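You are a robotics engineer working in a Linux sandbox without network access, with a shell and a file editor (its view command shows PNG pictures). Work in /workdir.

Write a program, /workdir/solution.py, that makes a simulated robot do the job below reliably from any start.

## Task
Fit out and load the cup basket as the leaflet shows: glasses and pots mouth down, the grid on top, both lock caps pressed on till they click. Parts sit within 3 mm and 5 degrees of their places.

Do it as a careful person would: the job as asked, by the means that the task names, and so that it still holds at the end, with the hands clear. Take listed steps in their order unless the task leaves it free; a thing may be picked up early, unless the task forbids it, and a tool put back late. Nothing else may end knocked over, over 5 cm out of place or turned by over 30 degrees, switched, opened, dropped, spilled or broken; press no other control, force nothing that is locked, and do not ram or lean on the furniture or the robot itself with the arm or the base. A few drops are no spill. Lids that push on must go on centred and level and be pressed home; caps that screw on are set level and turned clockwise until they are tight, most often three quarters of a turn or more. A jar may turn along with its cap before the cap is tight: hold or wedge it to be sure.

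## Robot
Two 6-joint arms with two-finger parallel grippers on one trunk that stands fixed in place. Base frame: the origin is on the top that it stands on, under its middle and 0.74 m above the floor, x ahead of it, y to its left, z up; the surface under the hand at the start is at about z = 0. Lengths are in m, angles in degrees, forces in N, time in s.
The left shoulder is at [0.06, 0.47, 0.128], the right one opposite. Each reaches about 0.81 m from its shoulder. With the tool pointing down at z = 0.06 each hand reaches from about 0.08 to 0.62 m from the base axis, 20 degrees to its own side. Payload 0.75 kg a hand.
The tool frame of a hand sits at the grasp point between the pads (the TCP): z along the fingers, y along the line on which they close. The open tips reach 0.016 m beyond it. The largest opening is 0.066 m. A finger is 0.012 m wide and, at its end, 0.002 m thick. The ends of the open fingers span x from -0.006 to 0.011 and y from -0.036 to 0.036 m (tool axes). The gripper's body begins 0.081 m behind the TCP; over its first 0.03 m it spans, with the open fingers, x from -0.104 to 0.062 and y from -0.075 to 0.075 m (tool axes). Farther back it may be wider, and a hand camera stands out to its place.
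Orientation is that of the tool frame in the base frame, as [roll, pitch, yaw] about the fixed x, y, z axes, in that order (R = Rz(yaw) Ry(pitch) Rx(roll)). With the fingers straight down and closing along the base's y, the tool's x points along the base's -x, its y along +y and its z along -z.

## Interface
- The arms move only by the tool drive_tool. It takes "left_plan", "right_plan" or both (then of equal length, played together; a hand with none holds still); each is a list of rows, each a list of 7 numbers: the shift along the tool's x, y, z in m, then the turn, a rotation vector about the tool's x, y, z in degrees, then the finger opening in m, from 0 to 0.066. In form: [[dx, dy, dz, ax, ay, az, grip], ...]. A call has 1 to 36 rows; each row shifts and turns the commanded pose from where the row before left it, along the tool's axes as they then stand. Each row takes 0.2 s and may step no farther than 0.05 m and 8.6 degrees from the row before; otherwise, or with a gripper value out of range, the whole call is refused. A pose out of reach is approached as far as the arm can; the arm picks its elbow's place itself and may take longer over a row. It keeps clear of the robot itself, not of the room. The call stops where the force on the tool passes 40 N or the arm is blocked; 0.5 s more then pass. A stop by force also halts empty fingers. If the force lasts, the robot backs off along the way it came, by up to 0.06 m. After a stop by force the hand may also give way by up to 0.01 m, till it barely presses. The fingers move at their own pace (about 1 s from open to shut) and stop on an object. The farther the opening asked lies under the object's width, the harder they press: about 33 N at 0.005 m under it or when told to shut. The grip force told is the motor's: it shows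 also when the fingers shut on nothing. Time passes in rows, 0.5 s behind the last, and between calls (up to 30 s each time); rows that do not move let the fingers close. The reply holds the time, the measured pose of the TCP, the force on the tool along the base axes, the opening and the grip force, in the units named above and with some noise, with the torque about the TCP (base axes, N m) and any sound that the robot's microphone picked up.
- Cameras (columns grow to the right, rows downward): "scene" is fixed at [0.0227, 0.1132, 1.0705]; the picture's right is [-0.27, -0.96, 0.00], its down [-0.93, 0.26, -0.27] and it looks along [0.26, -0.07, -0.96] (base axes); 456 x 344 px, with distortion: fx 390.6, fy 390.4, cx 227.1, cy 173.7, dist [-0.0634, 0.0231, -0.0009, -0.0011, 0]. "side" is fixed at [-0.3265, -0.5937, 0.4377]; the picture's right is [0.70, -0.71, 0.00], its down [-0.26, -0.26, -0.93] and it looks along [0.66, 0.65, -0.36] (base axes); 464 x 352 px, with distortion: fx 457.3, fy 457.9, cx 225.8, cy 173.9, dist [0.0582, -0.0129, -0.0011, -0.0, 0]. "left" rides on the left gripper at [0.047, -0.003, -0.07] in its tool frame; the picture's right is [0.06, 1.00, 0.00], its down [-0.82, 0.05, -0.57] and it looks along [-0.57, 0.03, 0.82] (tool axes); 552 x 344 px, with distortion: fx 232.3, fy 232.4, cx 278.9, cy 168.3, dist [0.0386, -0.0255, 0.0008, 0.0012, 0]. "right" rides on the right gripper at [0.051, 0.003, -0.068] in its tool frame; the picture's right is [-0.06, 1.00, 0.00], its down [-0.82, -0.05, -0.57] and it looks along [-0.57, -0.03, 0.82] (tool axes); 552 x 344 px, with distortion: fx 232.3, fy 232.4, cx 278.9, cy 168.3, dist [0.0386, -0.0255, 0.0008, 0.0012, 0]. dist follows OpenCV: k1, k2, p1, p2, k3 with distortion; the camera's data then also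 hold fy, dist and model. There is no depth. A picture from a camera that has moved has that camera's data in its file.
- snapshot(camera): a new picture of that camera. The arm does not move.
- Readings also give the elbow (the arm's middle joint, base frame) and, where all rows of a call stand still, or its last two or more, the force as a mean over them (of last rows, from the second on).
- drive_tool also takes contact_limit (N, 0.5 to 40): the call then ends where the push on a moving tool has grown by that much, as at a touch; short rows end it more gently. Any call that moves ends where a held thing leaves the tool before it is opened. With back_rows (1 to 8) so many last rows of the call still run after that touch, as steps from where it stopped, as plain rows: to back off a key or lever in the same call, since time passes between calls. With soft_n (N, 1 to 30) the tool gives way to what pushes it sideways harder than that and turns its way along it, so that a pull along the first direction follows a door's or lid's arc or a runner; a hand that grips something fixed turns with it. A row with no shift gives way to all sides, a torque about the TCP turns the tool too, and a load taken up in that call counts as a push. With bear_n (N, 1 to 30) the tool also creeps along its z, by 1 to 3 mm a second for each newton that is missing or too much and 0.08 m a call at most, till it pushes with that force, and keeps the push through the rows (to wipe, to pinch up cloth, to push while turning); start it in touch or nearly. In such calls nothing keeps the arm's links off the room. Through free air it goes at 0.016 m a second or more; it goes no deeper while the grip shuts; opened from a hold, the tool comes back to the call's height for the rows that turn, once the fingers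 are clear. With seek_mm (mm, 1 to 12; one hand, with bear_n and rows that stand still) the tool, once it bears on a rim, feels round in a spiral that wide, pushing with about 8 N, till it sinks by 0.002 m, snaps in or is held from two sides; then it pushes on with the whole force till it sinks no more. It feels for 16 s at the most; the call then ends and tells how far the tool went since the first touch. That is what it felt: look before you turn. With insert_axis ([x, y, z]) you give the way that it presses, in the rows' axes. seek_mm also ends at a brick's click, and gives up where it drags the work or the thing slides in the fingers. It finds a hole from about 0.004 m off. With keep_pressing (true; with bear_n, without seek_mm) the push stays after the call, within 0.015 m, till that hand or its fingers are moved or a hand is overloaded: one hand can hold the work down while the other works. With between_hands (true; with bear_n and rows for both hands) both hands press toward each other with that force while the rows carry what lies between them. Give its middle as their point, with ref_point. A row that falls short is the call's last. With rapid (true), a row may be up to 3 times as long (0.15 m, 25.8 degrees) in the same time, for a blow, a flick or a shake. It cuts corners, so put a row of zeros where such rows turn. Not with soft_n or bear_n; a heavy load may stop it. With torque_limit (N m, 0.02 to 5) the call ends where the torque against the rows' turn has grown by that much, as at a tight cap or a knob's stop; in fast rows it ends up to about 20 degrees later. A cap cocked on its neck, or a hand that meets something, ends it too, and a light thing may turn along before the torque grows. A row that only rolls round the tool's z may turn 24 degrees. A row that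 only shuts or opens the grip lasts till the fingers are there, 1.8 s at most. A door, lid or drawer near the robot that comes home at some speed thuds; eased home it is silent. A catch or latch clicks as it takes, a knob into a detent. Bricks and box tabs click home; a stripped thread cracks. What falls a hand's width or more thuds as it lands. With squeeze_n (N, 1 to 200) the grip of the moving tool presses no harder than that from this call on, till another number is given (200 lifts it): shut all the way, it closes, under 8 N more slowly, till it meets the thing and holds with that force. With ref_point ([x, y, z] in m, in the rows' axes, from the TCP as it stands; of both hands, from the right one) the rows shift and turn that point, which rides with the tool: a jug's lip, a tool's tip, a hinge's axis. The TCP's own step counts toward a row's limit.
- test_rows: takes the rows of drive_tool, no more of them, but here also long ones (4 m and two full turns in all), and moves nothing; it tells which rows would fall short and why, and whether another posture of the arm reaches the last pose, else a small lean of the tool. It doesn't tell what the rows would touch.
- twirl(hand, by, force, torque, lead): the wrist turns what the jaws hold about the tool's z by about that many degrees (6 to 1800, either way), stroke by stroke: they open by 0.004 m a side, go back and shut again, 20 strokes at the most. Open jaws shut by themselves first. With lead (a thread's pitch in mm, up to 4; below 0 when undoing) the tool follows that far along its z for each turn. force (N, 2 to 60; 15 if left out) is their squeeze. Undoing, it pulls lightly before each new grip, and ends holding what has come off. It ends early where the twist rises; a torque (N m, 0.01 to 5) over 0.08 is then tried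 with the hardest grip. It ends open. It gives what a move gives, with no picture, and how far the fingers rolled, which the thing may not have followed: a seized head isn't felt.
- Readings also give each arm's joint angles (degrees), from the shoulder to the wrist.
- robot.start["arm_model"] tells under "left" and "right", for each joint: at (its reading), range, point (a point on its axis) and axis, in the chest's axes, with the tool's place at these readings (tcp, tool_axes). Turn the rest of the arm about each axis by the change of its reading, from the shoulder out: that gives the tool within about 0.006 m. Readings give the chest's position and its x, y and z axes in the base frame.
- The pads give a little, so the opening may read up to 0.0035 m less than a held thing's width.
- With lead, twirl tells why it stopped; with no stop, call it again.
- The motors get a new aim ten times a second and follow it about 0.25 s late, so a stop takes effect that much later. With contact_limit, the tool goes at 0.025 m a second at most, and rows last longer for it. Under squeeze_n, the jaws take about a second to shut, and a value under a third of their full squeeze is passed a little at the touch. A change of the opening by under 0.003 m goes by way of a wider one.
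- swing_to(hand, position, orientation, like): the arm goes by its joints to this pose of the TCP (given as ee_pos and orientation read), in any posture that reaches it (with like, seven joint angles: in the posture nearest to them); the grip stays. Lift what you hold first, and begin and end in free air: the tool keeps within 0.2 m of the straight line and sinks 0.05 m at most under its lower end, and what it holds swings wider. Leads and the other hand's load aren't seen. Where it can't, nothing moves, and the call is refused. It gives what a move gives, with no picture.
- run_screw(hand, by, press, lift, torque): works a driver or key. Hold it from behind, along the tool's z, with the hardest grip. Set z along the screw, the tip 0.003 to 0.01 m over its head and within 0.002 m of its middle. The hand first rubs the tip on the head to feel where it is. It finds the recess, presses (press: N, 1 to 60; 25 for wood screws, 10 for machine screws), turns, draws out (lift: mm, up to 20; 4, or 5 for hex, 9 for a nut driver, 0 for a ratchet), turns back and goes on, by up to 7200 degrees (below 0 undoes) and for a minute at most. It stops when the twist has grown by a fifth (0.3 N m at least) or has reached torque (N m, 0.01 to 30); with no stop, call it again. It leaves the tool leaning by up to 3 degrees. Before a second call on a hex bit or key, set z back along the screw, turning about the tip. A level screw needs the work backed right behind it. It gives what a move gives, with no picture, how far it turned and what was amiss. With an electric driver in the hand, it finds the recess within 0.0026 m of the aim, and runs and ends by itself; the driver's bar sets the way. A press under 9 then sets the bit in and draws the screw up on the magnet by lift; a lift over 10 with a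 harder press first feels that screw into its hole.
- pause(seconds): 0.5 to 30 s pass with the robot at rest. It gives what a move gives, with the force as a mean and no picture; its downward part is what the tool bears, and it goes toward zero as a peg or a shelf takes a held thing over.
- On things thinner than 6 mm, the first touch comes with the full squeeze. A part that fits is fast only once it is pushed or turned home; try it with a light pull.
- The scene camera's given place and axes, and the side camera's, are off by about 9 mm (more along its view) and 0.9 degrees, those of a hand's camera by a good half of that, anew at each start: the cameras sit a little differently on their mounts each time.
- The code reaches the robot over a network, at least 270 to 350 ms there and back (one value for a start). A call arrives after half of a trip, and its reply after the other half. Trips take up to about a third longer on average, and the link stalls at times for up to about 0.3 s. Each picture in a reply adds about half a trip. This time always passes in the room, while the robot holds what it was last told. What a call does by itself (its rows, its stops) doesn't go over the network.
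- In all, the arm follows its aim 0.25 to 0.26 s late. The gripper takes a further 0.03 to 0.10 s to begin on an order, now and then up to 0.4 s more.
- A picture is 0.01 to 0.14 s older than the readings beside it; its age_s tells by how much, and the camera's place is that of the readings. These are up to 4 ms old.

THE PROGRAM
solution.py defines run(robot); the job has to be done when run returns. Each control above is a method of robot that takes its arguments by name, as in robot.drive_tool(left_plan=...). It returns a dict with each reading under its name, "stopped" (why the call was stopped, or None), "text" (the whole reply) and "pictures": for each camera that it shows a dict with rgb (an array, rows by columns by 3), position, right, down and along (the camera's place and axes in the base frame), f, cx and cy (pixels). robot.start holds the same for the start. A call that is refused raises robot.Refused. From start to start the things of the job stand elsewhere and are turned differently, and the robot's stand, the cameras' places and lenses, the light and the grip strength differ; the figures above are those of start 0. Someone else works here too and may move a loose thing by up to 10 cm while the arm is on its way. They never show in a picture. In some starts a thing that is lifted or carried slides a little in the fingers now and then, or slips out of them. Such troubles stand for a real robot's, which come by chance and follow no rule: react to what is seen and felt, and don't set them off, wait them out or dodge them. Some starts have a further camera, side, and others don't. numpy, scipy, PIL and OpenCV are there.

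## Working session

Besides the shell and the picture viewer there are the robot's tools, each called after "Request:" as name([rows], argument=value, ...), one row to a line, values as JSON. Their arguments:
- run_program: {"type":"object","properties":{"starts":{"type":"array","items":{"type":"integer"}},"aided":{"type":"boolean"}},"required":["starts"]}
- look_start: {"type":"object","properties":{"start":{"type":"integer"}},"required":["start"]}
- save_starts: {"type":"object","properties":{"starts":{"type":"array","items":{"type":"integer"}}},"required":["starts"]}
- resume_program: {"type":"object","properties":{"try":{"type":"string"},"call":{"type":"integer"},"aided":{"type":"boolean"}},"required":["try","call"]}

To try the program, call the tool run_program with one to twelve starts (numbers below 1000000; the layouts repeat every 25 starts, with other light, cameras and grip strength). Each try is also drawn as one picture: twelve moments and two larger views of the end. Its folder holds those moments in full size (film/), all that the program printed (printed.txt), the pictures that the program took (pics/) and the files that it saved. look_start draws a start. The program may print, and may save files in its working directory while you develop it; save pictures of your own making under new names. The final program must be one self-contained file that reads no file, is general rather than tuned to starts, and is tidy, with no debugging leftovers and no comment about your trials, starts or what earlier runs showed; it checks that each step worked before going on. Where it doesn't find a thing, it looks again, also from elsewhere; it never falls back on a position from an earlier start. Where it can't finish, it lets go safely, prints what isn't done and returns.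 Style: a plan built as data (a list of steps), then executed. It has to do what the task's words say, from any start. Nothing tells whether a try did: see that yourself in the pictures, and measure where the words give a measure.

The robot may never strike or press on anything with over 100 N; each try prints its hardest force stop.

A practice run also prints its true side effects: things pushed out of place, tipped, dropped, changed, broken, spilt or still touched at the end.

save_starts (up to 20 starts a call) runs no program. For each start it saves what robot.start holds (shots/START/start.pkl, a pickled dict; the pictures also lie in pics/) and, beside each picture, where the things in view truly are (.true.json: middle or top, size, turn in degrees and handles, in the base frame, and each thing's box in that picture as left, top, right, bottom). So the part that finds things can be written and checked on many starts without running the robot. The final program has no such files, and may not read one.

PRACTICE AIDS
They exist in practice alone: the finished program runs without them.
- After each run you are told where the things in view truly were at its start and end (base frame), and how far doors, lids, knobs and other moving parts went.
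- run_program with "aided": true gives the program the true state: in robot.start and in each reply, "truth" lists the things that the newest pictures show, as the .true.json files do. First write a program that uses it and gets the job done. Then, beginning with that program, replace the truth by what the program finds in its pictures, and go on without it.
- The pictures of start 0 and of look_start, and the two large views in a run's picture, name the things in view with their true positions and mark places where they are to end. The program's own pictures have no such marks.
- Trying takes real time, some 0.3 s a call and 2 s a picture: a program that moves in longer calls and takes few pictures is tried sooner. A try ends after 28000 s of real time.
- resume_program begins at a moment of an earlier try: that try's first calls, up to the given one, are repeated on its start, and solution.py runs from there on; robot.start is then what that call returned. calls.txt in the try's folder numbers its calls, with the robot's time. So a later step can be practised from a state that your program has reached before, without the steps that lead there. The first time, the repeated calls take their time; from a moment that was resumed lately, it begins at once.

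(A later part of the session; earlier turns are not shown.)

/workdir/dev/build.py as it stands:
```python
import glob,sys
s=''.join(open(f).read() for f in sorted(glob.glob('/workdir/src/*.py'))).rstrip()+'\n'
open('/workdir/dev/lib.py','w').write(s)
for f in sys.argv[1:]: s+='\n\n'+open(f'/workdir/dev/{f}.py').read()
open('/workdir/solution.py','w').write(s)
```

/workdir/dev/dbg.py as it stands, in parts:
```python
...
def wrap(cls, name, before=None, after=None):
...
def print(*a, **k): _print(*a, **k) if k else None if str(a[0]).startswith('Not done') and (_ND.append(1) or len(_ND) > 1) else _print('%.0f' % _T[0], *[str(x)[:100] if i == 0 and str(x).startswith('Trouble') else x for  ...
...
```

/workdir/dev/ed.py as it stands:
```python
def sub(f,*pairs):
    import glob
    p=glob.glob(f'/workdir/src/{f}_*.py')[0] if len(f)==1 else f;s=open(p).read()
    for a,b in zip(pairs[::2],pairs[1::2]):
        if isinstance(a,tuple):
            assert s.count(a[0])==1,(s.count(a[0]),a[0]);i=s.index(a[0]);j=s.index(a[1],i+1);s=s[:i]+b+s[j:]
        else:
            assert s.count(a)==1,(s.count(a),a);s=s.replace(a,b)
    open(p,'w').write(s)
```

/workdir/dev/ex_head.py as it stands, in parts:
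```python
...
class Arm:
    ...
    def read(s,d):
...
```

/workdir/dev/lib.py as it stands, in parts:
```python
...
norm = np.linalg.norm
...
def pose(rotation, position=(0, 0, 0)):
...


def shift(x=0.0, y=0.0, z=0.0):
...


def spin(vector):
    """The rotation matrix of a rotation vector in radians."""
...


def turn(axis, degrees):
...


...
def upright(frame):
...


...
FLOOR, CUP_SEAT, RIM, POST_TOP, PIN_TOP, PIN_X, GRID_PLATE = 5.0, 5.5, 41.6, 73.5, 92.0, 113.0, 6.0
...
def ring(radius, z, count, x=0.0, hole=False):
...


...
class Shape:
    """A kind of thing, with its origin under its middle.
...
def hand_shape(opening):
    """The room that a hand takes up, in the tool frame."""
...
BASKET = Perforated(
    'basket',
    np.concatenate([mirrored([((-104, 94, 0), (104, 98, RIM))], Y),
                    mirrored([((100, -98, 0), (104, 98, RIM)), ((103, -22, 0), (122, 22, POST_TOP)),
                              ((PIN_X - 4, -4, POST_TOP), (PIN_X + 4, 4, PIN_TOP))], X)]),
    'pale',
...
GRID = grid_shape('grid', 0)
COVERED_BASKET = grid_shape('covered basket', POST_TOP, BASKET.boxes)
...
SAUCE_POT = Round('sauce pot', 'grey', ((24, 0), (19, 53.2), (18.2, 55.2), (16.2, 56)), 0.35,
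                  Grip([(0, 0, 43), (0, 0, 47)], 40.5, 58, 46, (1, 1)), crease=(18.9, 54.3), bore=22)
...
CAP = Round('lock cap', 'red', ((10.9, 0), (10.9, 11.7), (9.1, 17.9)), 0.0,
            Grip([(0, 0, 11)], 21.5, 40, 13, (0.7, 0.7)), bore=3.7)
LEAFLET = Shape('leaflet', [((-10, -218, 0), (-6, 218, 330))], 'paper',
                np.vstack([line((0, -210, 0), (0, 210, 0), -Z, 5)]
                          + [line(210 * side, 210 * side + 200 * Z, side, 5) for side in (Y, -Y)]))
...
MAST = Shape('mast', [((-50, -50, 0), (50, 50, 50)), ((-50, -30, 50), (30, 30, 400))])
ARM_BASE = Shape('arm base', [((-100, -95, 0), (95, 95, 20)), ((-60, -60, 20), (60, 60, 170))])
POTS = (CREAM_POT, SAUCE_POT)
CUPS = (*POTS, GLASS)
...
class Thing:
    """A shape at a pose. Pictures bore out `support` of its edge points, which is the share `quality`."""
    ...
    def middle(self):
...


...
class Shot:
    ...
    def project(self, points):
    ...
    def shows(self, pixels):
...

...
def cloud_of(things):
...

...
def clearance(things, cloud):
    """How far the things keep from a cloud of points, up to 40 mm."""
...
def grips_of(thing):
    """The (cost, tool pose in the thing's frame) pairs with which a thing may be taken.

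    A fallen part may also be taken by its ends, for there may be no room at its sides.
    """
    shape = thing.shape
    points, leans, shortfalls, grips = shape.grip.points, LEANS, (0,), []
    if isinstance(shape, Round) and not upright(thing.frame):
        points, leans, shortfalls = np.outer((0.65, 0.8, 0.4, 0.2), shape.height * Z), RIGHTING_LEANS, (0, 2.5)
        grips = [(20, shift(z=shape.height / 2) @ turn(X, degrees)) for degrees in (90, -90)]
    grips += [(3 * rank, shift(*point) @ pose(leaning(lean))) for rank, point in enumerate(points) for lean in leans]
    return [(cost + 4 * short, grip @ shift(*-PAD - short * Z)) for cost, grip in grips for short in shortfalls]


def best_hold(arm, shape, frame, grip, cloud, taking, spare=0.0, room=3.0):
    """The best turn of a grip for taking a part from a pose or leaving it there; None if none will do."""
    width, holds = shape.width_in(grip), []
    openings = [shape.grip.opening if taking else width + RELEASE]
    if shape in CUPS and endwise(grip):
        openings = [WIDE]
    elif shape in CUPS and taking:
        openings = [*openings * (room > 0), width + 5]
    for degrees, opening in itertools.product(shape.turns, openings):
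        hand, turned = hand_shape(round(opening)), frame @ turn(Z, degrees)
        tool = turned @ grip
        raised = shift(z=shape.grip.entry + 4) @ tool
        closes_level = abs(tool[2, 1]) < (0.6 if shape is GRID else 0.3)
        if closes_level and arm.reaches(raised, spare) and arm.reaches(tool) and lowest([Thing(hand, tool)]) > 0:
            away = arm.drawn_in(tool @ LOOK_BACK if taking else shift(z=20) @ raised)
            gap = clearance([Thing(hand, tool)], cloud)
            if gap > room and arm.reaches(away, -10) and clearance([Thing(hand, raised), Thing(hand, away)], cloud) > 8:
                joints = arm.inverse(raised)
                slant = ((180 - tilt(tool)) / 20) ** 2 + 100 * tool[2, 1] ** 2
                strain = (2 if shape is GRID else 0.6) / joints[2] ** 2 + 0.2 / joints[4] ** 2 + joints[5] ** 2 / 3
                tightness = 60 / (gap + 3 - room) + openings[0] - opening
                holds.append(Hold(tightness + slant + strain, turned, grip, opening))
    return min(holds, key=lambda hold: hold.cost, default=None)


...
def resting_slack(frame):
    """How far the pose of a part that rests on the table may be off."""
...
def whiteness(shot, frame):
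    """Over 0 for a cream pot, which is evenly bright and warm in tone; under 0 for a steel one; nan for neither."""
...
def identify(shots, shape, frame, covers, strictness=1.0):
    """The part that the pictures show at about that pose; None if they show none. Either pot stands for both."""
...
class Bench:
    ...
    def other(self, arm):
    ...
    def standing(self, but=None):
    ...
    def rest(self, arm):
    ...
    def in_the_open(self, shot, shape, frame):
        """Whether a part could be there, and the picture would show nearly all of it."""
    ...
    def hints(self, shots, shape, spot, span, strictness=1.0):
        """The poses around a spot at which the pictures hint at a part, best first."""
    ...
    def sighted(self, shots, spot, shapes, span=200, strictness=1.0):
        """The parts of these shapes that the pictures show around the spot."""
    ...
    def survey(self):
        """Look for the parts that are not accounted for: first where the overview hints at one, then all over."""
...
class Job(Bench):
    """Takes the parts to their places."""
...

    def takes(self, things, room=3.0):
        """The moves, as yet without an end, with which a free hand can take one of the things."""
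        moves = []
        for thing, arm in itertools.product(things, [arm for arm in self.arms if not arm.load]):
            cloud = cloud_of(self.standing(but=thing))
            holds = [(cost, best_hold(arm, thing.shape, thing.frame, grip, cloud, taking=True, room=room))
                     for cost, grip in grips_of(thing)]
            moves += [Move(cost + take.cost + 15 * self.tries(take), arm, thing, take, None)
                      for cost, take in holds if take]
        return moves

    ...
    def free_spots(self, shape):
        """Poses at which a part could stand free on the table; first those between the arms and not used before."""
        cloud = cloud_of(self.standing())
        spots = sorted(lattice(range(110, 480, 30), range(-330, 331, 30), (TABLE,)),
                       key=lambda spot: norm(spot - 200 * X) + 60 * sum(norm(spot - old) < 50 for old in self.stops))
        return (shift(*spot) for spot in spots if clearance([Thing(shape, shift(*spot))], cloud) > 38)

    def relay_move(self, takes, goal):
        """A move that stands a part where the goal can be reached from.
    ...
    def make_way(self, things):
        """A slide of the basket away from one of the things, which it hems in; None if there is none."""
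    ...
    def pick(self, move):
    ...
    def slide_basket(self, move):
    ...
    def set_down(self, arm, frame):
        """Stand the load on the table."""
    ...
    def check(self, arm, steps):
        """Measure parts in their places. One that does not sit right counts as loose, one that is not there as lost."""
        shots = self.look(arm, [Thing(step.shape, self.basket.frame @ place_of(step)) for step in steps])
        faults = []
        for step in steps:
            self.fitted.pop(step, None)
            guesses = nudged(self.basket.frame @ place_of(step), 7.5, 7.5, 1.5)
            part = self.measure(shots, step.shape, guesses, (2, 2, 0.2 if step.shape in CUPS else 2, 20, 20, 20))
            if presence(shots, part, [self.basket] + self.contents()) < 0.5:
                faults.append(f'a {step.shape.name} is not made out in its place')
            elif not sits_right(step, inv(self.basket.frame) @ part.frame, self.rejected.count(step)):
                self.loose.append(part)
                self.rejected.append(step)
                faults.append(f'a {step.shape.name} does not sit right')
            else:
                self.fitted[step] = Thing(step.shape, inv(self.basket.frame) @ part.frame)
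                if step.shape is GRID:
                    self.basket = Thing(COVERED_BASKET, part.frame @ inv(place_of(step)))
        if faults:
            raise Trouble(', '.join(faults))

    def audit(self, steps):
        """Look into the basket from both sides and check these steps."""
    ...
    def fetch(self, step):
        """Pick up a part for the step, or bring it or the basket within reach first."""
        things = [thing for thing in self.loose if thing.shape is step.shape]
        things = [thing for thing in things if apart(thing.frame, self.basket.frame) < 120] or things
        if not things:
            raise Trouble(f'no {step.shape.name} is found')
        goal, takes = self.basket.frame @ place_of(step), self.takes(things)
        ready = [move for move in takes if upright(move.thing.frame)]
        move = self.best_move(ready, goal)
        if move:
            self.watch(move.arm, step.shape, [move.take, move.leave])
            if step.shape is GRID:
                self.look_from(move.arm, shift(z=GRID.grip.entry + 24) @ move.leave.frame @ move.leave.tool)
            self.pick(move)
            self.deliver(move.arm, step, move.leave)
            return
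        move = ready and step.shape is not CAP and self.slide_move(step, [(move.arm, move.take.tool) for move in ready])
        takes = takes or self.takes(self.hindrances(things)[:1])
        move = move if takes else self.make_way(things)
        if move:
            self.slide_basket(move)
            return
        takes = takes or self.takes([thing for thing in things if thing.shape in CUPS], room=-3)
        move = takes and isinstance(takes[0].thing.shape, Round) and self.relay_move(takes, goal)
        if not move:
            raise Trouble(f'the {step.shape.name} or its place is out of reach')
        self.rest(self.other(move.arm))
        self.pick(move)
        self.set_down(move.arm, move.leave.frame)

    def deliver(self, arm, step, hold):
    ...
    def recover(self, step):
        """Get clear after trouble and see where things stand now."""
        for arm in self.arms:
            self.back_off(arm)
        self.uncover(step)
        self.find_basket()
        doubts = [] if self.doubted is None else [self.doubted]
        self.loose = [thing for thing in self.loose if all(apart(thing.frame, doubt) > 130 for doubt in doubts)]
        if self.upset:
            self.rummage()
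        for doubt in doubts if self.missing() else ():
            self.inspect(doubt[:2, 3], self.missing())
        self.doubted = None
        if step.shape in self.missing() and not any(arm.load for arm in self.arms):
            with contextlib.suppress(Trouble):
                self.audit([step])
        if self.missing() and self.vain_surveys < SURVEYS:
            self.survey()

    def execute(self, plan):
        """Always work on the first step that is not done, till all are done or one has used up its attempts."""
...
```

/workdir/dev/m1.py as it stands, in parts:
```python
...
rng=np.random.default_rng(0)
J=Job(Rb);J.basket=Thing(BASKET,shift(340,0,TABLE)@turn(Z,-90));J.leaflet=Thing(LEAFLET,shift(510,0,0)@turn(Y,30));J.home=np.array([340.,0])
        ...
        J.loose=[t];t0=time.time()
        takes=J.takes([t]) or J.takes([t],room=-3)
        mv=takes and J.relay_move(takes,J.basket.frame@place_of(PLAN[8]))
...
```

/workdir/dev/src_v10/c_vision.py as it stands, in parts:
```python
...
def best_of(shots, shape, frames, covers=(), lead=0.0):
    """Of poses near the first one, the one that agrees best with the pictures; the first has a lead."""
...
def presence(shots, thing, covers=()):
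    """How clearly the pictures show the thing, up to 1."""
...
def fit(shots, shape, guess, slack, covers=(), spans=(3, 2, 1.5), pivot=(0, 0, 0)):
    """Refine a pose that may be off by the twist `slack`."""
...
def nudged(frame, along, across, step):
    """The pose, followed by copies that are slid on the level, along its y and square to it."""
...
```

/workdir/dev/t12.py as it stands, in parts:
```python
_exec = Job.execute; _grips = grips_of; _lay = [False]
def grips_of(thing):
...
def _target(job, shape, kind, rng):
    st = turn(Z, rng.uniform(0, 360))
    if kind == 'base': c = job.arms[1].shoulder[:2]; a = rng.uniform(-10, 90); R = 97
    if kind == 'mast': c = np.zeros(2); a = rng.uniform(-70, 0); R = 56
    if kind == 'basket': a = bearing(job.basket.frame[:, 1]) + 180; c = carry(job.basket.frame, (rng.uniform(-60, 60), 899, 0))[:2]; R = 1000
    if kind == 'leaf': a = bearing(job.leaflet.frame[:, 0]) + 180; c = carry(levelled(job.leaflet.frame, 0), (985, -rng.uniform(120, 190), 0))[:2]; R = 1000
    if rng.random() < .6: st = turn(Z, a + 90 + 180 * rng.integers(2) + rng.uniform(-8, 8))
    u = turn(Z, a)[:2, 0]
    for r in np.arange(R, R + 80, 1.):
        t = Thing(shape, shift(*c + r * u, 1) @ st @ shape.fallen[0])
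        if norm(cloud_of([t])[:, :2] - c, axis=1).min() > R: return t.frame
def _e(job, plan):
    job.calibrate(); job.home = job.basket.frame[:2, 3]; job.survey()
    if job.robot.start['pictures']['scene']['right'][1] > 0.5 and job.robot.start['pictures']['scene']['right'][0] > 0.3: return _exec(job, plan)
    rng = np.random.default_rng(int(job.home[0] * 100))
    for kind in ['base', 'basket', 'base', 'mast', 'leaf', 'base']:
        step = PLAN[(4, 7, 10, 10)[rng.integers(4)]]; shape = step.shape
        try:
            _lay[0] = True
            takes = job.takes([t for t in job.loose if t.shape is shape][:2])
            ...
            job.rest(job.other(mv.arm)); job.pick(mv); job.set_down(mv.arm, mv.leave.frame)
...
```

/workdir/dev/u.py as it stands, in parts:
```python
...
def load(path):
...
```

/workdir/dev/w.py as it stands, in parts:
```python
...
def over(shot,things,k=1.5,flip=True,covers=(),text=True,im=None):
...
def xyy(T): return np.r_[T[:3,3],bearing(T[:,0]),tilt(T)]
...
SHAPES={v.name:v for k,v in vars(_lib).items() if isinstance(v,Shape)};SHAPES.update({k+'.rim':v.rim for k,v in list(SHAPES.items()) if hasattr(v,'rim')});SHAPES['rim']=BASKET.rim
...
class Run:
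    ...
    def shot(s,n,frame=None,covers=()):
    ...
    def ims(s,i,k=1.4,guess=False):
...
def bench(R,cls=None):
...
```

View /tmp/v.png

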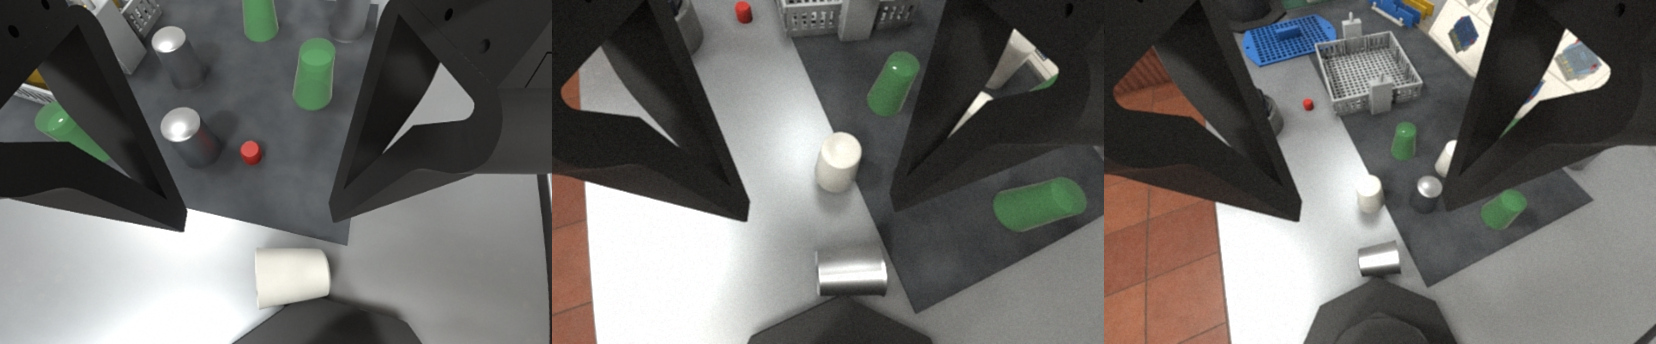

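```bash
cd /workdir && grep -n "ARM_BASE\|def hidden" -A0 src/*.py; sed -n '/^def hidden/,/^def /p' src/c_vision.py | head -16; cat > /tmp/e.py <<'EOF'
from ed import sub
sub('b','''ARM_BASE = Shape('arm base', [((-100, -95, 0), (95, 95, 20)), ((-60, -60, 20), (60, 60, 170))])
''','''ARM_BASE = Shape('arm base', [((-x, -y, 0), (x, y, z)) for x, y, z in ring(104, 77, 32)[1:8, :3]]
                 + [((-60, -60, 77), (60, 60, 170))])
''')
sub('e','''        grips = [(20, shift(z=shape.height / 2) @ turn(X, degrees)) for degrees in (90, -90)]
''','''        grips = [(20 + 10 * abs(aside), pose(spin(X * angle), shape.height / 2 * Z)
                  @ shift(aside * shape.radius, 0, -0.3 * shape.radius))
                 for angle in (np.pi / 2, -np.pi / 2) for aside in (0, 0.4, -0.4)]
''','''            gap = clearance([Thing(hand, tool)], cloud)
''','''            gap = clearance([Thing(hand, tool), Thing(hand_shape(round(width)), tool)], cloud)
''')
sub('g','''    def takes(self, things, room=3.0):''','''    def takes(self, things, room=3.0, among=()):''',
'''            cloud = cloud_of(self.standing(but=thing))
''','''            cloud = cloud_of(among or self.standing(but=thing))
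''','''        self.rest(self.other(move.arm))
        self.pick(move)
        self.set_down(move.arm, move.leave.frame)
''','''        self.relay(move)

    def relay(self, move):
        self.rest(self.other(move.arm))
        self.pick(move)
        self.set_down(move.arm, move.leave.frame)

    def free_caps(self):
        """Bring caps that the covered basket would hem in into the open, so that it need not be slid in the end."""
        walls = self.fixed + self.rack + [self.leaflet, Thing(COVERED_BASKET, self.basket.frame)]
        for cap in [thing for thing in self.loose if thing.shape is CAP and not self.takes([thing], among=walls)]:
            move = not self.takes([cap]) and self.make_way([cap])
            if move:
                self.slide_basket(move)
            takes = self.takes([cap])
            move = takes and self.relay_move(takes, self.basket.frame @ shift(z=PIN_TOP))
            if move:
                self.relay(move)
''','''            if step.shape is GRID:
                self.audit([done''','''            if step.shape is GRID or not self.fitted:
                self.free_caps()
            if step.shape is GRID:
                self.audit([done''')
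EOF
./py /tmp/e.py && python3 dev/build.py dbg && ./py -c "
from w import *
print(len(ARM_BASE.cloud),len(BASKET.cloud),len(COVERED_BASKET.cloud),len(GRID.cloud),len(LEAFLET.cloud))"
```

```text
src/b_shapes.py:239:ARM_BASE = Shape('arm base', [((-100, -95, 0), (95, 95, 20)), ((-60, -60, 20), (60, 60, 170))])
--
src/c_vision.py:25:def hidden(eye, points, things):
--
src/f_bench.py:80:        self.fixed = [Thing(MAST, shift())] + [Thing(ARM_BASE, shift(*arm.shoulder[:2])) for arm in self.arms]
def hidden(eye, points, things):
    """Which points lie behind one of the things, seen from the eye."""
    result = np.zeros(len(points), bool)
    for thing in things:
        local = inv(thing.frame)
        starts = carry(local, points).T
        rays = carry(local, eye)[:, None] - starts + 1e-9
        skin = 1 / norm(rays, axis=0)
        for low, high in thing.shape.boxes:
            a, b = (low[:, None] - starts) / rays, (high[:, None] - starts) / rays
            result |= np.minimum(np.maximum(a, b).min(0), 1) > np.maximum(np.minimum(a, b).max(0), skin)
    return result


class Shot:
    """A picture with the pose of its camera."""
1360 584 554 1328 285
```

```bash
cd /workdir && cat > /tmp/e.py <<'EOF'
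from ed import sub
sub('b',("ARM_BASE = Shape(","POTS = ("),'''ARM_BASE = Shape('arm base', [((-x, -y, 0), (x, y, z)) for x, y, z in ((100, 42, 60), (42, 100, 60), (60, 60, 170))])
ARM_BASE.cloud = np.vstack([ring(104, z, 56)[:, :3] for z in range(0, 78, 11)]
                           + [ring(70, z, 24)[:, :3] for z in range(77, 171, 23)])
''')
sub('e','''            gap = clearance([Thing(hand, tool), Thing(hand_shape(round(width)), tool)], cloud)
''','''            gap = clearance([Thing(hand, tool)] + [Thing(hand_shape(round(width)), tool)] * taking, cloud)
''')
sub('g','''            if step.shape is GRID or not self.fitted:
                self.free_caps()
            if step.shape is GRID:
''','''            if step.shape is GRID:
                self.free_caps()
''','''                    self.survey()
                elif troubled:''','''                    self.survey()
                    self.free_caps()
                elif troubled:''')
s=open('dev/m1.py').read()
s=s.replace("R=95\n","R=102/np.cos((a+np.pi/8)%(np.pi/4)-np.pi/8)\n    if kind=='basket': c=np.array([340+902.,rng.uniform(-100,100)]);a=np.pi;R=1000\n").replace("    u=np.r_","    if rng.random()<.6: st=turn(Z,np.degrees(a)+90+180*rng.integers(2)+rng.uniform(-8,8))@shape.fallen[0]\n    u=np.r_")
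s=s.replace("takes=J.takes([t]) or J.takes([t],room=-3)","takes=J.takes([t]) or (print('tight',end=' ') or J.takes([t],room=-3))")
open('dev/m1.py','w').write(s)
EOF
./py /tmp/e.py && python3 dev/build.py dbg && (timeout 300 ./py dev/m1.py lib base > /tmp/a.txt &  timeout 300 ./py dev/m1.py lib basket > /tmp/b.txt; wait); cat /tmp/a.txt /tmp/b.txt | sed 's/array//'
```

```text
base shot glass [ 184. -502.] -100 6 ('right', 'end', 31, 97, ([139.,   0.])) 3s
base sauce pot [  94. -344.] -8 6 ('right', 'end', 30, 95, ([142.,   0.])) 3s
base cream pot [  57. -345.] 5 6 ('right', 'end', 30, 95, ([141.,   0.])) 3s
base shot glass [ 140. -374.] 139 6 ('right', 'end', 31, 97, ([139.,   0.])) 3s
base sauce pot [ 116. -336.] 45 48 ('right', 'side', 40, 0, ([170.,   0.])) 3s
base cream pot [ 179. -401.] -138 24 ('right', 'side', 3, 95, ([141.,   0.])) 6s
base shot glass [ 121. -342.] -113 30 ('right', 'side', 5, 97, ([139.,   0.])) 6s
base shot glass [ 197. -476.] 140 15 ('right', 'end', 45, 97, ([139.,   0.])) 4s
base shot glass [ 158. -378.] 112 19 ('right', 'side', 53, 0, ([170.,   0.])) 3s
base sauce pot [ 176. -412.] 118 6 ('right', 'end', 16, 95, ([142.,   0.])) 3s
base cream pot [ 169. -405.] 122 6 ('right', 'end', 16, 95, ([141.,   0.])) 3s
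base cream pot [ 194. -491.] -136 13 ('right', 'end', 45, 95, ([141.,   0.])) 4s
base cream pot [ 185. -445.] -77 6 ('right', 'end', 30, 95, ([141.,   0.])) 3s
base cream pot [ 184. -471.] 94 6 ('right', 'end', 30, 95, ([141.,   0.])) 3s
base shot glass [ 168. -401.] 116 6 ('right', 'end', 31, 97, ([139.,   0.])) 3s
base sauce pot [ 112. -345.] -16 6 ('right', 'end', 16, 95, ([142.,   0.])) 3s
base cream pot [ 127. -344.] 38 37 ('right', 'side', 40, 0, ([170.,   0.])) 3s
base sauce pot [  29. -347.] -164 6 ('right', 'end', 30, 95, ([142.,   0.])) 3s
base sauce pot [  31. -347.] 13 6 ('right', 'end', 30, 95, ([142.,   0.])) 3s
base shot glass [  77. -347.] 176 6 ('right', 'end', 31, 97, ([139.,   0.])) 3s
base shot glass [ 199. -482.] -24 35 ('right', 'side', 42, 0, ([170.,   0.])) 2s
base shot glass [ 195. -514.] -12 45 ('right', 'side', 42, 0, ([170.,   0.])) 3s
base shot glass [  28. -345.] 21 6 ('right', 'end', 31, 97, ([139.,   0.])) 3s
base shot glass [ 153. -385.] -41 6 ('right', 'end', 31, 97, ([139.,   0.])) 3s
base 1.0
basket shot glass [215. -92.] 95 24 ('right', 'end', 16, 97, ([139.,   0.])) 5s
basket sauce pot [215.  46.] 97 22 ('left', 'end', 16, 95, ([112., -30.])) 4s
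basket cream pot [216.  71.] 94 20 ('left', 'end', 16, 95, ([141., -30.])) 4s
basket shot glass [217.   8.] -91 22 ('right', 'end', 16, 97, ([109., -60.])) 4s
basket sauce pot [208.  34.] 45 52 ('right', 'side', 15, 95, ([142., -60.])) 8s
basket cream pot [204. -23.] -138 94 ('right', 'side', 50, 0, ([140.,  60.])) 4s
basket shot glass [207.  30.] -113 57 ('right', 'side', 44, 0, ([170., -60.])) 3s
basket shot glass [202. -73.] 140 62 ('left', 'side', 44, 0, ([170.,  30.])) 3s
basket shot glass [208.  -3.] 112 44 ('left', 'side', 44, 0, ([110.,   0.])) 3s
basket sauce pot [219. -28.] -88 24 ('left', 'end', 16, 95, ([142.,  60.])) 4s
basket cream pot [206. -22.] 122 86 ('left', 'side', 52, 0, ([140.,  60.])) 3s
basket cream pot [204. -83.] -136 85 ('right', 'side', 40, 0, ([170.,  30.])) 3s
basket cream pot [217. -52.] -77 22 ('left', 'end', 16, 95, ([111.,  30.])) 4s
basket cream pot [220. -70.] -85 16 ('right', 'end', 16, 95, ([141.,  30.])) 4s
basket shot glass [214. -19.] -97 20 ('right', 'end', 16, 97, ([109.,  60.])) 4s
basket sauce pot [215.  34.] 97 22 ('left', 'end', 16, 95, ([142., -60.])) 4s
basket cream pot [207.  26.] 38 48 ('right', 'side', 15, 95, ([111., -60.])) 8s
basket sauce pot [219.  91.] -88 20 ('right', 'end', 16, 95, ([142.,   0.])) 5s
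basket sauce pot [218.  90.] 90 12 ('left', 'end', 16, 95, ([142.,   0.])) 4s
basket shot glass [220.  57.] -87 20 ('right', 'end', 16, 97, ([109.,   0.])) 4s
basket shot glass [207. -77.] -24 43 ('left', 'side', 13, 97, ([139.,  30.])) 9s
basket shot glass [208. -97.] -12 58 ('right', 'side', 13, 97, ([139.,   0.])) 10s
basket shot glass [215.  91.] 96 16 ('left', 'side', 44, 0, ([170., -30.])) 3s
basket shot glass [214.  -4.] 97 20 ('left', 'end', 16, 97, ([79.,  0.])) 4s
basket 1.0
```

```bash
cd /workdir && cp -r src dev/src_v11 && cat > /tmp/p.py <<'EOF'
from w import *
import cProfile,pstats
R=Run('054_start191');J=bench(R);L=open(R.d+'/log.txt').read()
m=[x for x in re.findall(r'\n *(\d+) MAP (.*) missing',L) if int(x[0])<1483][-1]
things=[Thing(SHAPES[n.strip()],shift(*v[:3])@turn(Z,v[3])) for n,v in ((n,np.array(v.split(),float)) for n,v in re.findall(r'([a-z ]+) \[(.*?)\]',m[1]))]
print(m[0],xyy(J.basket.frame),[(t.shape.name[:5],*t.frame[:3,3].astype(int).tolist()) for t in things])
n,f=pickle.load(open('/tmp/near.pkl','rb'))[2];t=Thing(SHAPES[n],f)
J.loose=[x for x in things if x.frame[2,3]<12]+[t]
t0=time.time();takes=J.takes([t]);print(len(takes),time.time()-t0)
print([tuple(s[:2,3].astype(int).tolist()) for s in J.free_spots(t.shape)][::3])
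mv=J.relay_move(takes,J.basket.frame);print(time.time()-t0,mv and xyy(mv.leave.frame))
EOF
timeout 200 ./py /tmp/p.py; awk '$1+0>=778 && $1+0<=1483' runs/054_start191/log.txt | grep -v "fit#\|presence" | cut -c1-80 | awk 'NR%6==0' | head -20
```

```text
1440 [358.7  56.5   2.    7.9   0. ] [('grid', 173, 298, 2), ('cream', 380, 30, 2), ('long ', 412, 312, 9), ('cross', 503, 304, 7), ('cross', 473, 306, 5), ('long ', 442, 309, 9), ('cream', 215, -290, 1), ('cream', 371, -213, 2), ('lock ', 102, 87, -1), ('shot ', 368, -300, 3), ('shot ', 113, -31, 0), ('lock ', 125, -127, 0), ('sauce', 475, -335, 2), ('shot ', 473, -219, 2), ('sauce', 375, -130, 2), ('sauce', 170, -394, 22)]
6 0.3989710807800293
[(200, -60), (230, -120), (290, -120), (290, -150), (260, -180), (260, -210), (110, -270), (110, -300)]
3.1838948726654053 [172.   -60.    25.89 -91.44  95.37]
 796    go right [ 191.9 -369.2  283.8] [ 38. 111.  97.  -0. 108.  -2.]
 837    go right [ 366.3 -409.6  283.8] [ 12.  84.  74.  -0. 105.  -1.]
 878    go right [ 427.2 -488.1  283.8] [ -3.  73.  61.  -0. 107.  -1.]
 941    go right [ 184.5 -302.9  283.8] [ 54. 103.  92.  -0. 106.  -1.]
1030    go right [ 170.5 -551.   283.8] [-35. 116. 101.  -0. 111.  -2.]
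1072    go right [ 280.1 -431.8  228.1] [ 10. 104. 104.   0.  91.  10.]
1109    go left [305.3 305.7 244.5] [-45.  98.  97.  17.  81. -63.]
1145    go left [272.5  59.1 271.9] [-63.  57.  40.  -0. 104.   0.]
1178    go right [ 155.8 -364.7  283.8] [ 48. 115. 100.  -0. 110.  -2.]
1223    go left [ 76.5 127.3 224.4] [-98.  94. 100.  21.  66. -51.]
1264    go right [ 438.1 -297.9  250.5] [ 32.  76.  73. -15.  81.  54.]
1300    go left [478.7 205.1 260.4] [-32.  57.  43.  -0.  93.   0.]
1353    go right [  64.9 -213.1  277.5] [89. 99. 90.  0. 96. -1.]
1411    go left [-14.1 256.  244.5] [-125.  109.  106.   18.   87.  -71.]
1483    go right [ 274.9 -485.9  105.8] [-19.  74. 109.  17.  95.  43.]
```

```bash
cd /workdir && cat > /tmp/p.py <<'EOF'
from w import *
R=Run('054_start191');J=bench(R);J.last_fall=shift(170,-400)
n,f=pickle.load(open('/tmp/near.pkl','rb'))[2];t=Thing(SHAPES[n],f)
ns=sorted({s[0] for x in R.F if x['who']=='identify' and 778<x['t']<1080 for s in x['S']})
J.loose=[x for x in J.map if x.shape is not SAUCE_POT]
for a in ns[::2]:
    shots=[R.shot(a),R.shot(a+1)]
    if not shots[0].shows(shots[0].project(t.middle[None])).all(): continue
    t0=time.time();print(a,[J.in_the_open(s,t.shape,f) for s in shots],[(x.shape.name,x.middle.round(),round(x.quality,2)) for x in J.sighted(shots,t.middle[:2]+(30,20),[SAUCE_POT]) if not upright(x.frame)],round(time.time()-t0))
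EOF
timeout 250 ./py /tmp/p.py
```

```text
85 [True, True] [] 8
93 [True, np.False_] [] 3
```

```bash
cd /workdir && sed -n '/^def scan/,/^def [a-z_]*(/p' src/c_vision.py; sed -n '/^def presence/,/^def [a-z_]*(/p' src/c_vision.py; cat > /tmp/p.py <<'EOF'
from w import *
R=Run('054_start191');J=bench(R);J.last_fall=shift(170,-400)
n,f=pickle.load(open('/tmp/near.pkl','rb'))[2];t=Thing(SHAPES[n],f);ims=[]
J.loose=[x for x in J.map if x.shape is not SAUCE_POT]
shots=[R.shot(85),R.shot(86)]
for s in shots:
    g=fit([s],t.shape,best_of([s],t.shape,nudged(f,9,9,1)),resting_slack(f));print(g.middle-t.middle,g.quality,presence([s],g,()),whiteness(s,g.frame));ims.append(over(s,[g],1.4,text=False))
g=identify(shots,SAUCE_POT,f,[]);print(g and (g.shape.name,g.quality))
print([round(norm(Thing(t.shape,x).middle-t.middle)) for x in itertools.islice(J.hints(shots,SAUCE_POT,t.middle[:2]+(30,20),200),60)])
cv2.imwrite('/tmp/v.png',np.hstack(ims)[:,:,::-1])
EOF
timeout 250 ./py /tmp/p.py
```

```text
def scan(shots, shape, stances, spot, span, strictness=1.0):
    """The poses on the table around a spot at which the pictures hint at a round shape, best first."""
    step = 1.7 * norm(shots[0].eye - (*spot, 0)) / shots[0].picture['f']
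    slides, ticks = nudged(shift(z=TABLE), 9 * step, 9 * step, step), around_zero(-span, span, 19 * step)
    peaks = []
    for tile, stance in itertools.product(lattice(ticks, ticks) + spot, stances):
        frames = shift(*tile) @ slides @ stance
        tables = [shot.edges(shape, frames[0])[::2] for shot in shots]
        scores = sum(shot.agreement(shape.colour, rows, frames, 1.5) / len(rows) for shot, rows in zip(shots, tables))
        if scores.max() > 0.3 * strictness * len(shots):
            peaks.append((scores.max(), frames[scores.argmax()]))
    hints = []
    for _, frame in sorted(peaks, key=lambda peak: -peak[0]):
        if all(apart(frame, hint) > 8 or frame[:, 2] @ hint[:, 2] < 0.9 for hint in hints):
            hints.append(frame)
            yield frame


def sight_lines(shot, things):
def presence(shots, thing, covers=()):
    """How clearly the pictures show the thing, up to 1."""
    scores, count = agreement(shots, thing.shape, [thing.frame], covers, 1.0)
    return scores[0] / max(count, 20)


def adjust(sightings, slack, spans):
[ 2.31 -3.   -7.55] 0.6391752577319587 0.47549585786166915 -10.639849508799784
[ 3.16 -2.87 -2.52] 0.7364341085271318 0.41899766133130306 -8.986130966445753
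None
[132, 225, 282, 130, 93, 94, 92, 132, 3, 289, 136, 231, 131, 129, 129, 181, 142, 233, 208, 262, 136, 92, 98, 158, 130, 103, 128]
```

View /tmp/v.png

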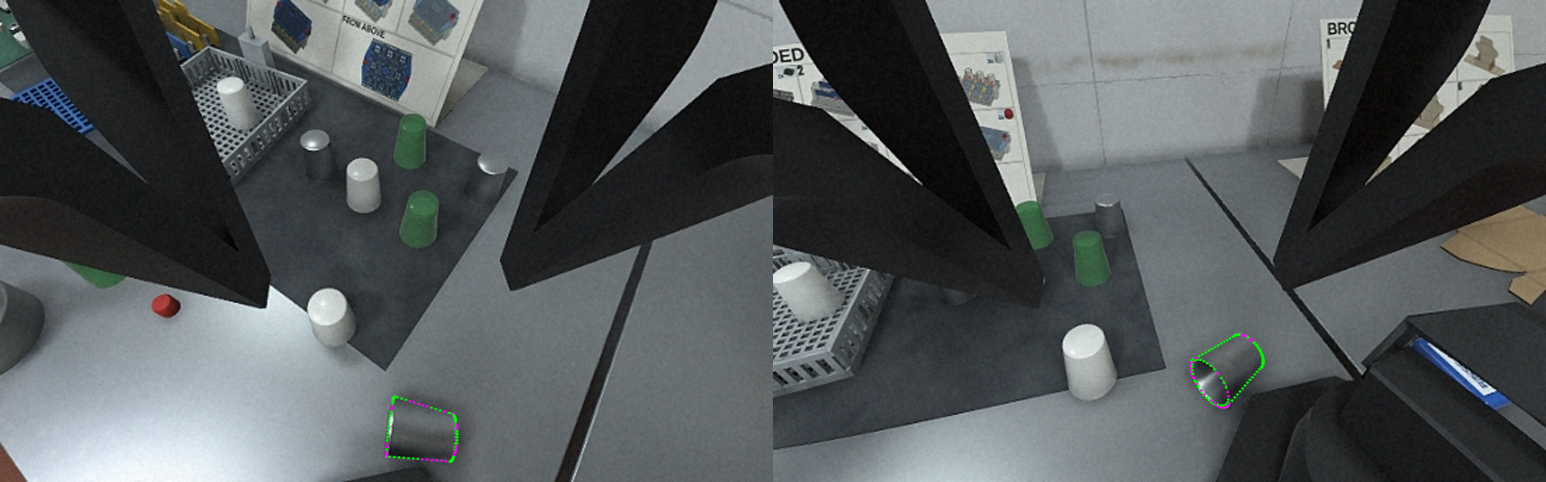

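```bash
cd /workdir && cat > /tmp/e.py <<'EOF'
from ed import sub
sub('g','''        cloud = cloud_of(self.standing())
        spots = sorted(''','''        cloud = cloud_of(self.standing() + [Thing(GRID, self.basket.frame)])
        spots = sorted(''')
sub('dev/t12.py',"R = 97\n","R = 104 / np.cos(np.radians((a + 22.5) % 45 - 22.5))\n","['base', 'basket', 'base', 'mast', 'leaf', 'base']","['base', 'basket', 'base', 'basket'][int(job.home[0]) % 2:]","rng.random() < .6","rng.random() < .8",
"    rng = np.random.default_rng(int(job.home[0] * 100))\n","""    rng = np.random.default_rng(int(job.home[0] * 100))
    def late(*a):
        if _wall() - _T0 > 1100: raise RuntimeError('time is up')
    wrap(Arm, 'snap', before=late)
""","_exec = Job.execute;","def _wall(): open('tick', 'w').close(); return os.stat('tick').st_mtime\n_T0 = _wall()\n_exec = Job.execute;")
EOF
./py /tmp/e.py && python3 dev/build.py dbg t12 && python3 dev/lint.py
```

```text
local _note {'r'}
local _shot {'r', 'frame'}
local edges {'eye'}
local width_in {'tool'}
undefined set()
2238 lines; >120: 27 >130: 25
2135     cv2.imwrite(f'sh/{s.n}.jpg', picture['rgb'][:, :, ::-1], [cv2.IMWRITE_JPEG_QUALITY, 97, cv2.IMWRITE_JPEG_SAMPLING_FACTOR, cv2.IMWRITE_JPEG_SAMPLING_FACTOR_444])
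2141     who = [f.name for f in traceback.extract_stack()[:-1] if f.name not in ('g', '<listcomp>', '<genexpr>', '<lambda>', 'fit', 'measure', 'refined')][-1]
2143     _FITS.append(dict(who=who, t=_T[0], slack=slack, S=[(s.n, s.frame.copy(), _ser(list(s.covers) + list(c)), nm(shape), at(r[0] * 0), at(r[0]), a, b) for (s, shape, at, c), a, b in zip(sightings, r[1], r[2])]))
2146         log('    fit#%d' % (len(_FITS) - 1), who, ' '.join('%s[%d] %d/%d' % (x[3], x[0], x[6], x[7]) for x in _FITS[-1]['S']), r[0] if slack[0] > .01 else '')
2149 wrap(Arm, 'settle', after=lambda r, s, tool, *a, **k: log('   settle', s.name, to_twist(inv(tool) @ s.tool), 'F', s.force))
2152 wrap(Bench, 'calibrate', after=lambda r, s: log('CAL', [(1000 * a.offsets).round() for a in s.arms], _xy(s.basket.frame), 'leaflet', _xy(s.leaflet.frame), s.scene_error[:2, 3]))
2153 wrap(Bench, 'survey', after=lambda r, s, *a: log('MAP', '; '.join('%s %s %.2f' % (t.shape.name, _xy(t.frame)[:4].round(), t.quality) for t in s.loose), 'missing', [m.name for m in s.missing()]))
2155 wrap(Job, 'grasp', before=lambda s, m: log('  pick', m.arm.name, m.thing.shape.name, _xy(m.take.frame), 'lean %.0f' % (180 - tilt(m.take.tool)), 'at', carry(m.take.tool, PAD), 'cost %.1f' % m.cost))
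2156 wrap(Arm, 'creep', after=lambda r, s, *t, **k: log('     creep', s.name, to_twist(inv(t[-1] @ s.load.frame) @ s.tool @ s.load.frame) if s.load else to_twist(inv(t[-1]) @ s.tool), 'F', s.force, 'trim', 1000 * s.trim))
2157 wrap(Job, 'slide_basket', before=lambda s, m: (log('SLIDE', (m.leave.frame - m.take.frame)[:2, 3]), print('slide', (m.leave.frame - m.take.frame)[:2, 3].round())))
2159 wrap(Arm, 'follow', after=lambda r, s, tools: len(tools) == 1 and traceback.extract_stack()[-3].name == 'press' and log('   press', to_twist(inv(tools[0]) @ s.tool), 'z %.1f' % s.tool[2, 3], 'F', s.force, 'w %.1f' % s.width))
2160 wrap(Job, 'miss', after=lambda r, s, a, p: log('  miss', r, 'F', a.force, 'pad', carry(inv(a.load.frame), PAD), 'w %.1f' % a.width))
2161 wrap(globals(), 'sits_right', after=lambda r, st, f, n: log('  CHECK', st.shape.name, to_twist(inv(place_of(st)) @ f), r))
2162 wrap(globals(), 'presence', after=lambda r, s, t, *c: traceback.extract_stack()[-3].name not in ('identify', 'refined') and log('    presence', t.shape.name, '%.2f' % r))
2164     r = max([t for t in r if t.middle[2] > 24 and clearance(others, t.middle[None]) > 8], key=lambda t: t.quality, default=Thing(shape, shift(), 0))
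2165     _FITS.append(dict(who='tumbled', shots=[(s.n, s.frame.copy()) for s in shots], shape=shape.name, others=_ser(others), frame=r.frame, q=r.quality))
2166     log('TUMBLED #%d' % (len(_FITS) - 1), shape.name, [s.n for s in shots], 'q %.2f' % r.quality, carry(inv(others[0].frame), r.middle), 'tilt %.0f' % tilt(r.frame))
2170 def print(*a, **k): _print(*a, **k) if k else None if str(a[0]).startswith('Not done') and (_ND.append(1) or len(_ND) > 1) else _print('%.0f' % _T[0], *[str(x)[:100] if i == 0 and str(x).startswith('Trouble') else x for i, x in enumerate(a)])
2174     except Exception: log(traceback.format_exc()); print('' if 'Trouble' in traceback.format_exc()[-200:] else traceback.format_exc()[-350:])
2176         pickle.dump((_SH, _FITS), open('fits.pkl', 'wb')); print('end t=%.0f cpu=%.0f shots=%d' % (_T[0], time.process_time(), len(_SH)))
2186     if kind == 'base': c = job.arms[1].shoulder[:2]; a = rng.uniform(-10, 90); R = 104 / np.cos(np.radians((a + 22.5) % 45 - 22.5))
2188     if kind == 'basket': a = bearing(job.basket.frame[:, 1]) + 180; c = carry(job.basket.frame, (rng.uniform(-60, 60), 899, 0))[:2]; R = 1000
2189     if kind == 'leaf': a = bearing(job.leaflet.frame[:, 0]) + 180; c = carry(levelled(job.leaflet.frame, 0), (985, -rng.uniform(120, 190), 0))[:2]; R = 1000
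2197     if job.robot.start['pictures']['scene']['right'][1] > 0.5 and job.robot.start['pictures']['scene']['right'][0] > 0.3: return _exec(job, plan)
2207             mv = next(filter(None, (job.best_move(takes, s @ st) for s in list(job.free_spots(shape))[::3] for st in shape.fallen[::3])), None)
2212                 mv = clearance([Thing(shape, T)], cloud_of(job.loose[:-1] + [job.basket] * (kind != 'basket'))) > 5 and job.best_move(takes, T)
2216                 job.go(a, sidestep(a, shift(z=25) @ T, cloud_of(job.around(a)))); a.creep(shift(z=25) @ T); a.settle(shift(z=22) @ T, 1.5); a.creep(shift(z=-3) @ T, pace=2); job.let_go(a)
```

Request:
run_program(starts=[23,180,181,183,184], aided=true)

```text
start 23: the program ran to its end; ended at 2393 s after 1195 calls; force stops 0; side effects: none; picture: runs/056_start23/film.png
truly, at the start (base frame, m): 
truly, at the end (base frame, m): cup basket middle [0.341, 0.093, 0.048], turned -80.0 degrees; long divider middle [0.373, 0.098, 0.03], turned -80.0 degrees; cross divider middle [0.348, 0.059, 0.03], turned 10.0 degrees; long divider middle [0.31, 0.087, 0.03], turned -80.0 degrees; cross divider middle [0.336, 0.126, 0.03], turned -170.0 degrees; shot glass middle [0.266, 0.148, 0.038], turned 160.0 degrees; shot glass middle [0.279, 0.081, 0.038], turned 101.0 degrees; shot glass middle [0.29, 0.016, 0.038], turned 165.0 degrees; sauce pot middle [0.34, 0.092, 0.035], turned 54.0 degrees; sauce pot middle [0.353, 0.026, 0.035], turned -28.0 degrees; sauce pot middle [0.33, 0.16, 0.035], turned 136.0 degrees; cream pot middle [0.393, 0.171, 0.036], turned -173.0 degrees; cream pot middle [0.416, 0.038, 0.036], turned 131.0 degrees; cream pot middle [0.405, 0.105, 0.036], turned 109.0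 degrees; cover grid middle [0.342, 0.093, 0.091], turned -80.0 degrees; lock cap middle [0.361, -0.018, 0.091], turned -116.0 degrees
661 Trouble: a cream pot does not sit right.
856 Trouble: the right arm stopped: stopped in row 2 (right hand): the held thing left the tool; the com
1797 slide [-33.  22.]
1882 Trouble: a cream pot does not sit right, a sauce pot does not sit right, a sauce pot does not sit ri
2160 Trouble: a shot glass does not sit right.
2393 end t=2393 cpu=448 shots=435

start 180: the program ran to its end; ended at 867 s after 303 calls; force stops 0; side effects: none; picture: runs/056_start180/film.png
truly, at the start (base frame, m): 
truly, at the end (base frame, m): 
199 lay trouble the right arm stopped: stopped in row 10 (right hand): the held thing left the tool; the c
353 done 2 []
452 LAID basket shot glass [178. 110.  25. 176.  97.]
660 done 3 []
782 LAID base shot glass [  92. -330.   25. -129.   97.]
867 ct
    shots.append(arm.snap())
                 ~~~~~~~~^^
  File "solution.py", line 2121, in g
    if before: before(*a, **k)
               ~~~~~~^^^^^^^^^
  File "solution.py", line 2200, in late
    if _wall() - _T0 > 1100: raise RuntimeError('time is up')
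                             ^^^^^^^^^^^^^^^^^^^^^^^^^^^^^^^^
RuntimeError: time is up

867 end t=867 cpu=204 shots=83

start 181: the program ran to its end; ended at 842 s after 272 calls; force stops 0; side effects: none; picture: runs/056_start181/film.png
truly, at the start (base frame, m): 
truly, at the end (base frame, m): 
238 LAID basket cream pot [221.  69.  25. 167.  95.]
432 done 3 []
448 lay trouble the shot glass is not where it was
574 done 1 []
670 LAID basket sauce pot [214.  12.  25. 170.  95.]
842 sp
    looks.append(arm.snap())
                 ~~~~~~~~^^
  File "solution.py", line 2121, in g
    if before: before(*a, **k)
               ~~~~~~^^^^^^^^^
  File "solution.py", line 2200, in late
    if _wall() - _T0 > 1100: raise RuntimeError('time is up')
                             ^^^^^^^^^^^^^^^^^^^^^^^^^^^^^^^^
RuntimeError: time is up

842 end t=842 cpu=270 shots=83

start 183: the program ran to its end; ended at 794 s after 239 calls; force stops 0; side effects: none; picture: runs/056_start183/film.png
truly, at the start (base frame, m): 
truly, at the end (base frame, m): 
202 LAID base sauce pot [  94. -343.   25.  -89.   95.]
794 ct
    shots.append(arm.snap())
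                 ~~~~~~~~^^
  File "solution.py", line 2121, in g
    if before: before(*a, **k)
               ~~~~~~^^^^^^^^^
  File "solution.py", line 2200, in late
    if _wall() - _T0 > 1100: raise RuntimeError('time is up')
                             ^^^^^^^^^^^^^^^^^^^^^^^^^^^^^^^^
RuntimeError: time is up

794 end t=794 cpu=298 shots=99

start 184: the program ran to its end; ended at 860 s after 300 calls; force stops 0; side effects: sauce pot is still touched; picture: runs/056_start184/film.png
truly, at the start (base frame, m): 
truly, at the end (base frame, m): 
120 lay trouble the shot glass is not where it was
138 done 1 []
232 LAID basket sauce pot [241.  36.  25. 176.  95.]
529 done 3 []
606 lay trouble the right arm stopped: stopped in row 8 (right hand): the held thing left the tool; the co
800 done 2 []
860                                                  ~~~~~~~~^^
  File "solution.py", line 2121, in g
    if before: before(*a, **k)
               ~~~~~~^^^^^^^^^
  File "solution.py", line 2200, in late
    if _wall() - _T0 > 1100: raise RuntimeError('time is up')
                             ^^^^^^^^^^^^^^^^^^^^^^^^^^^^^^^^
RuntimeError: time is up

860 end t=860 cpu=281 shots=90
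```

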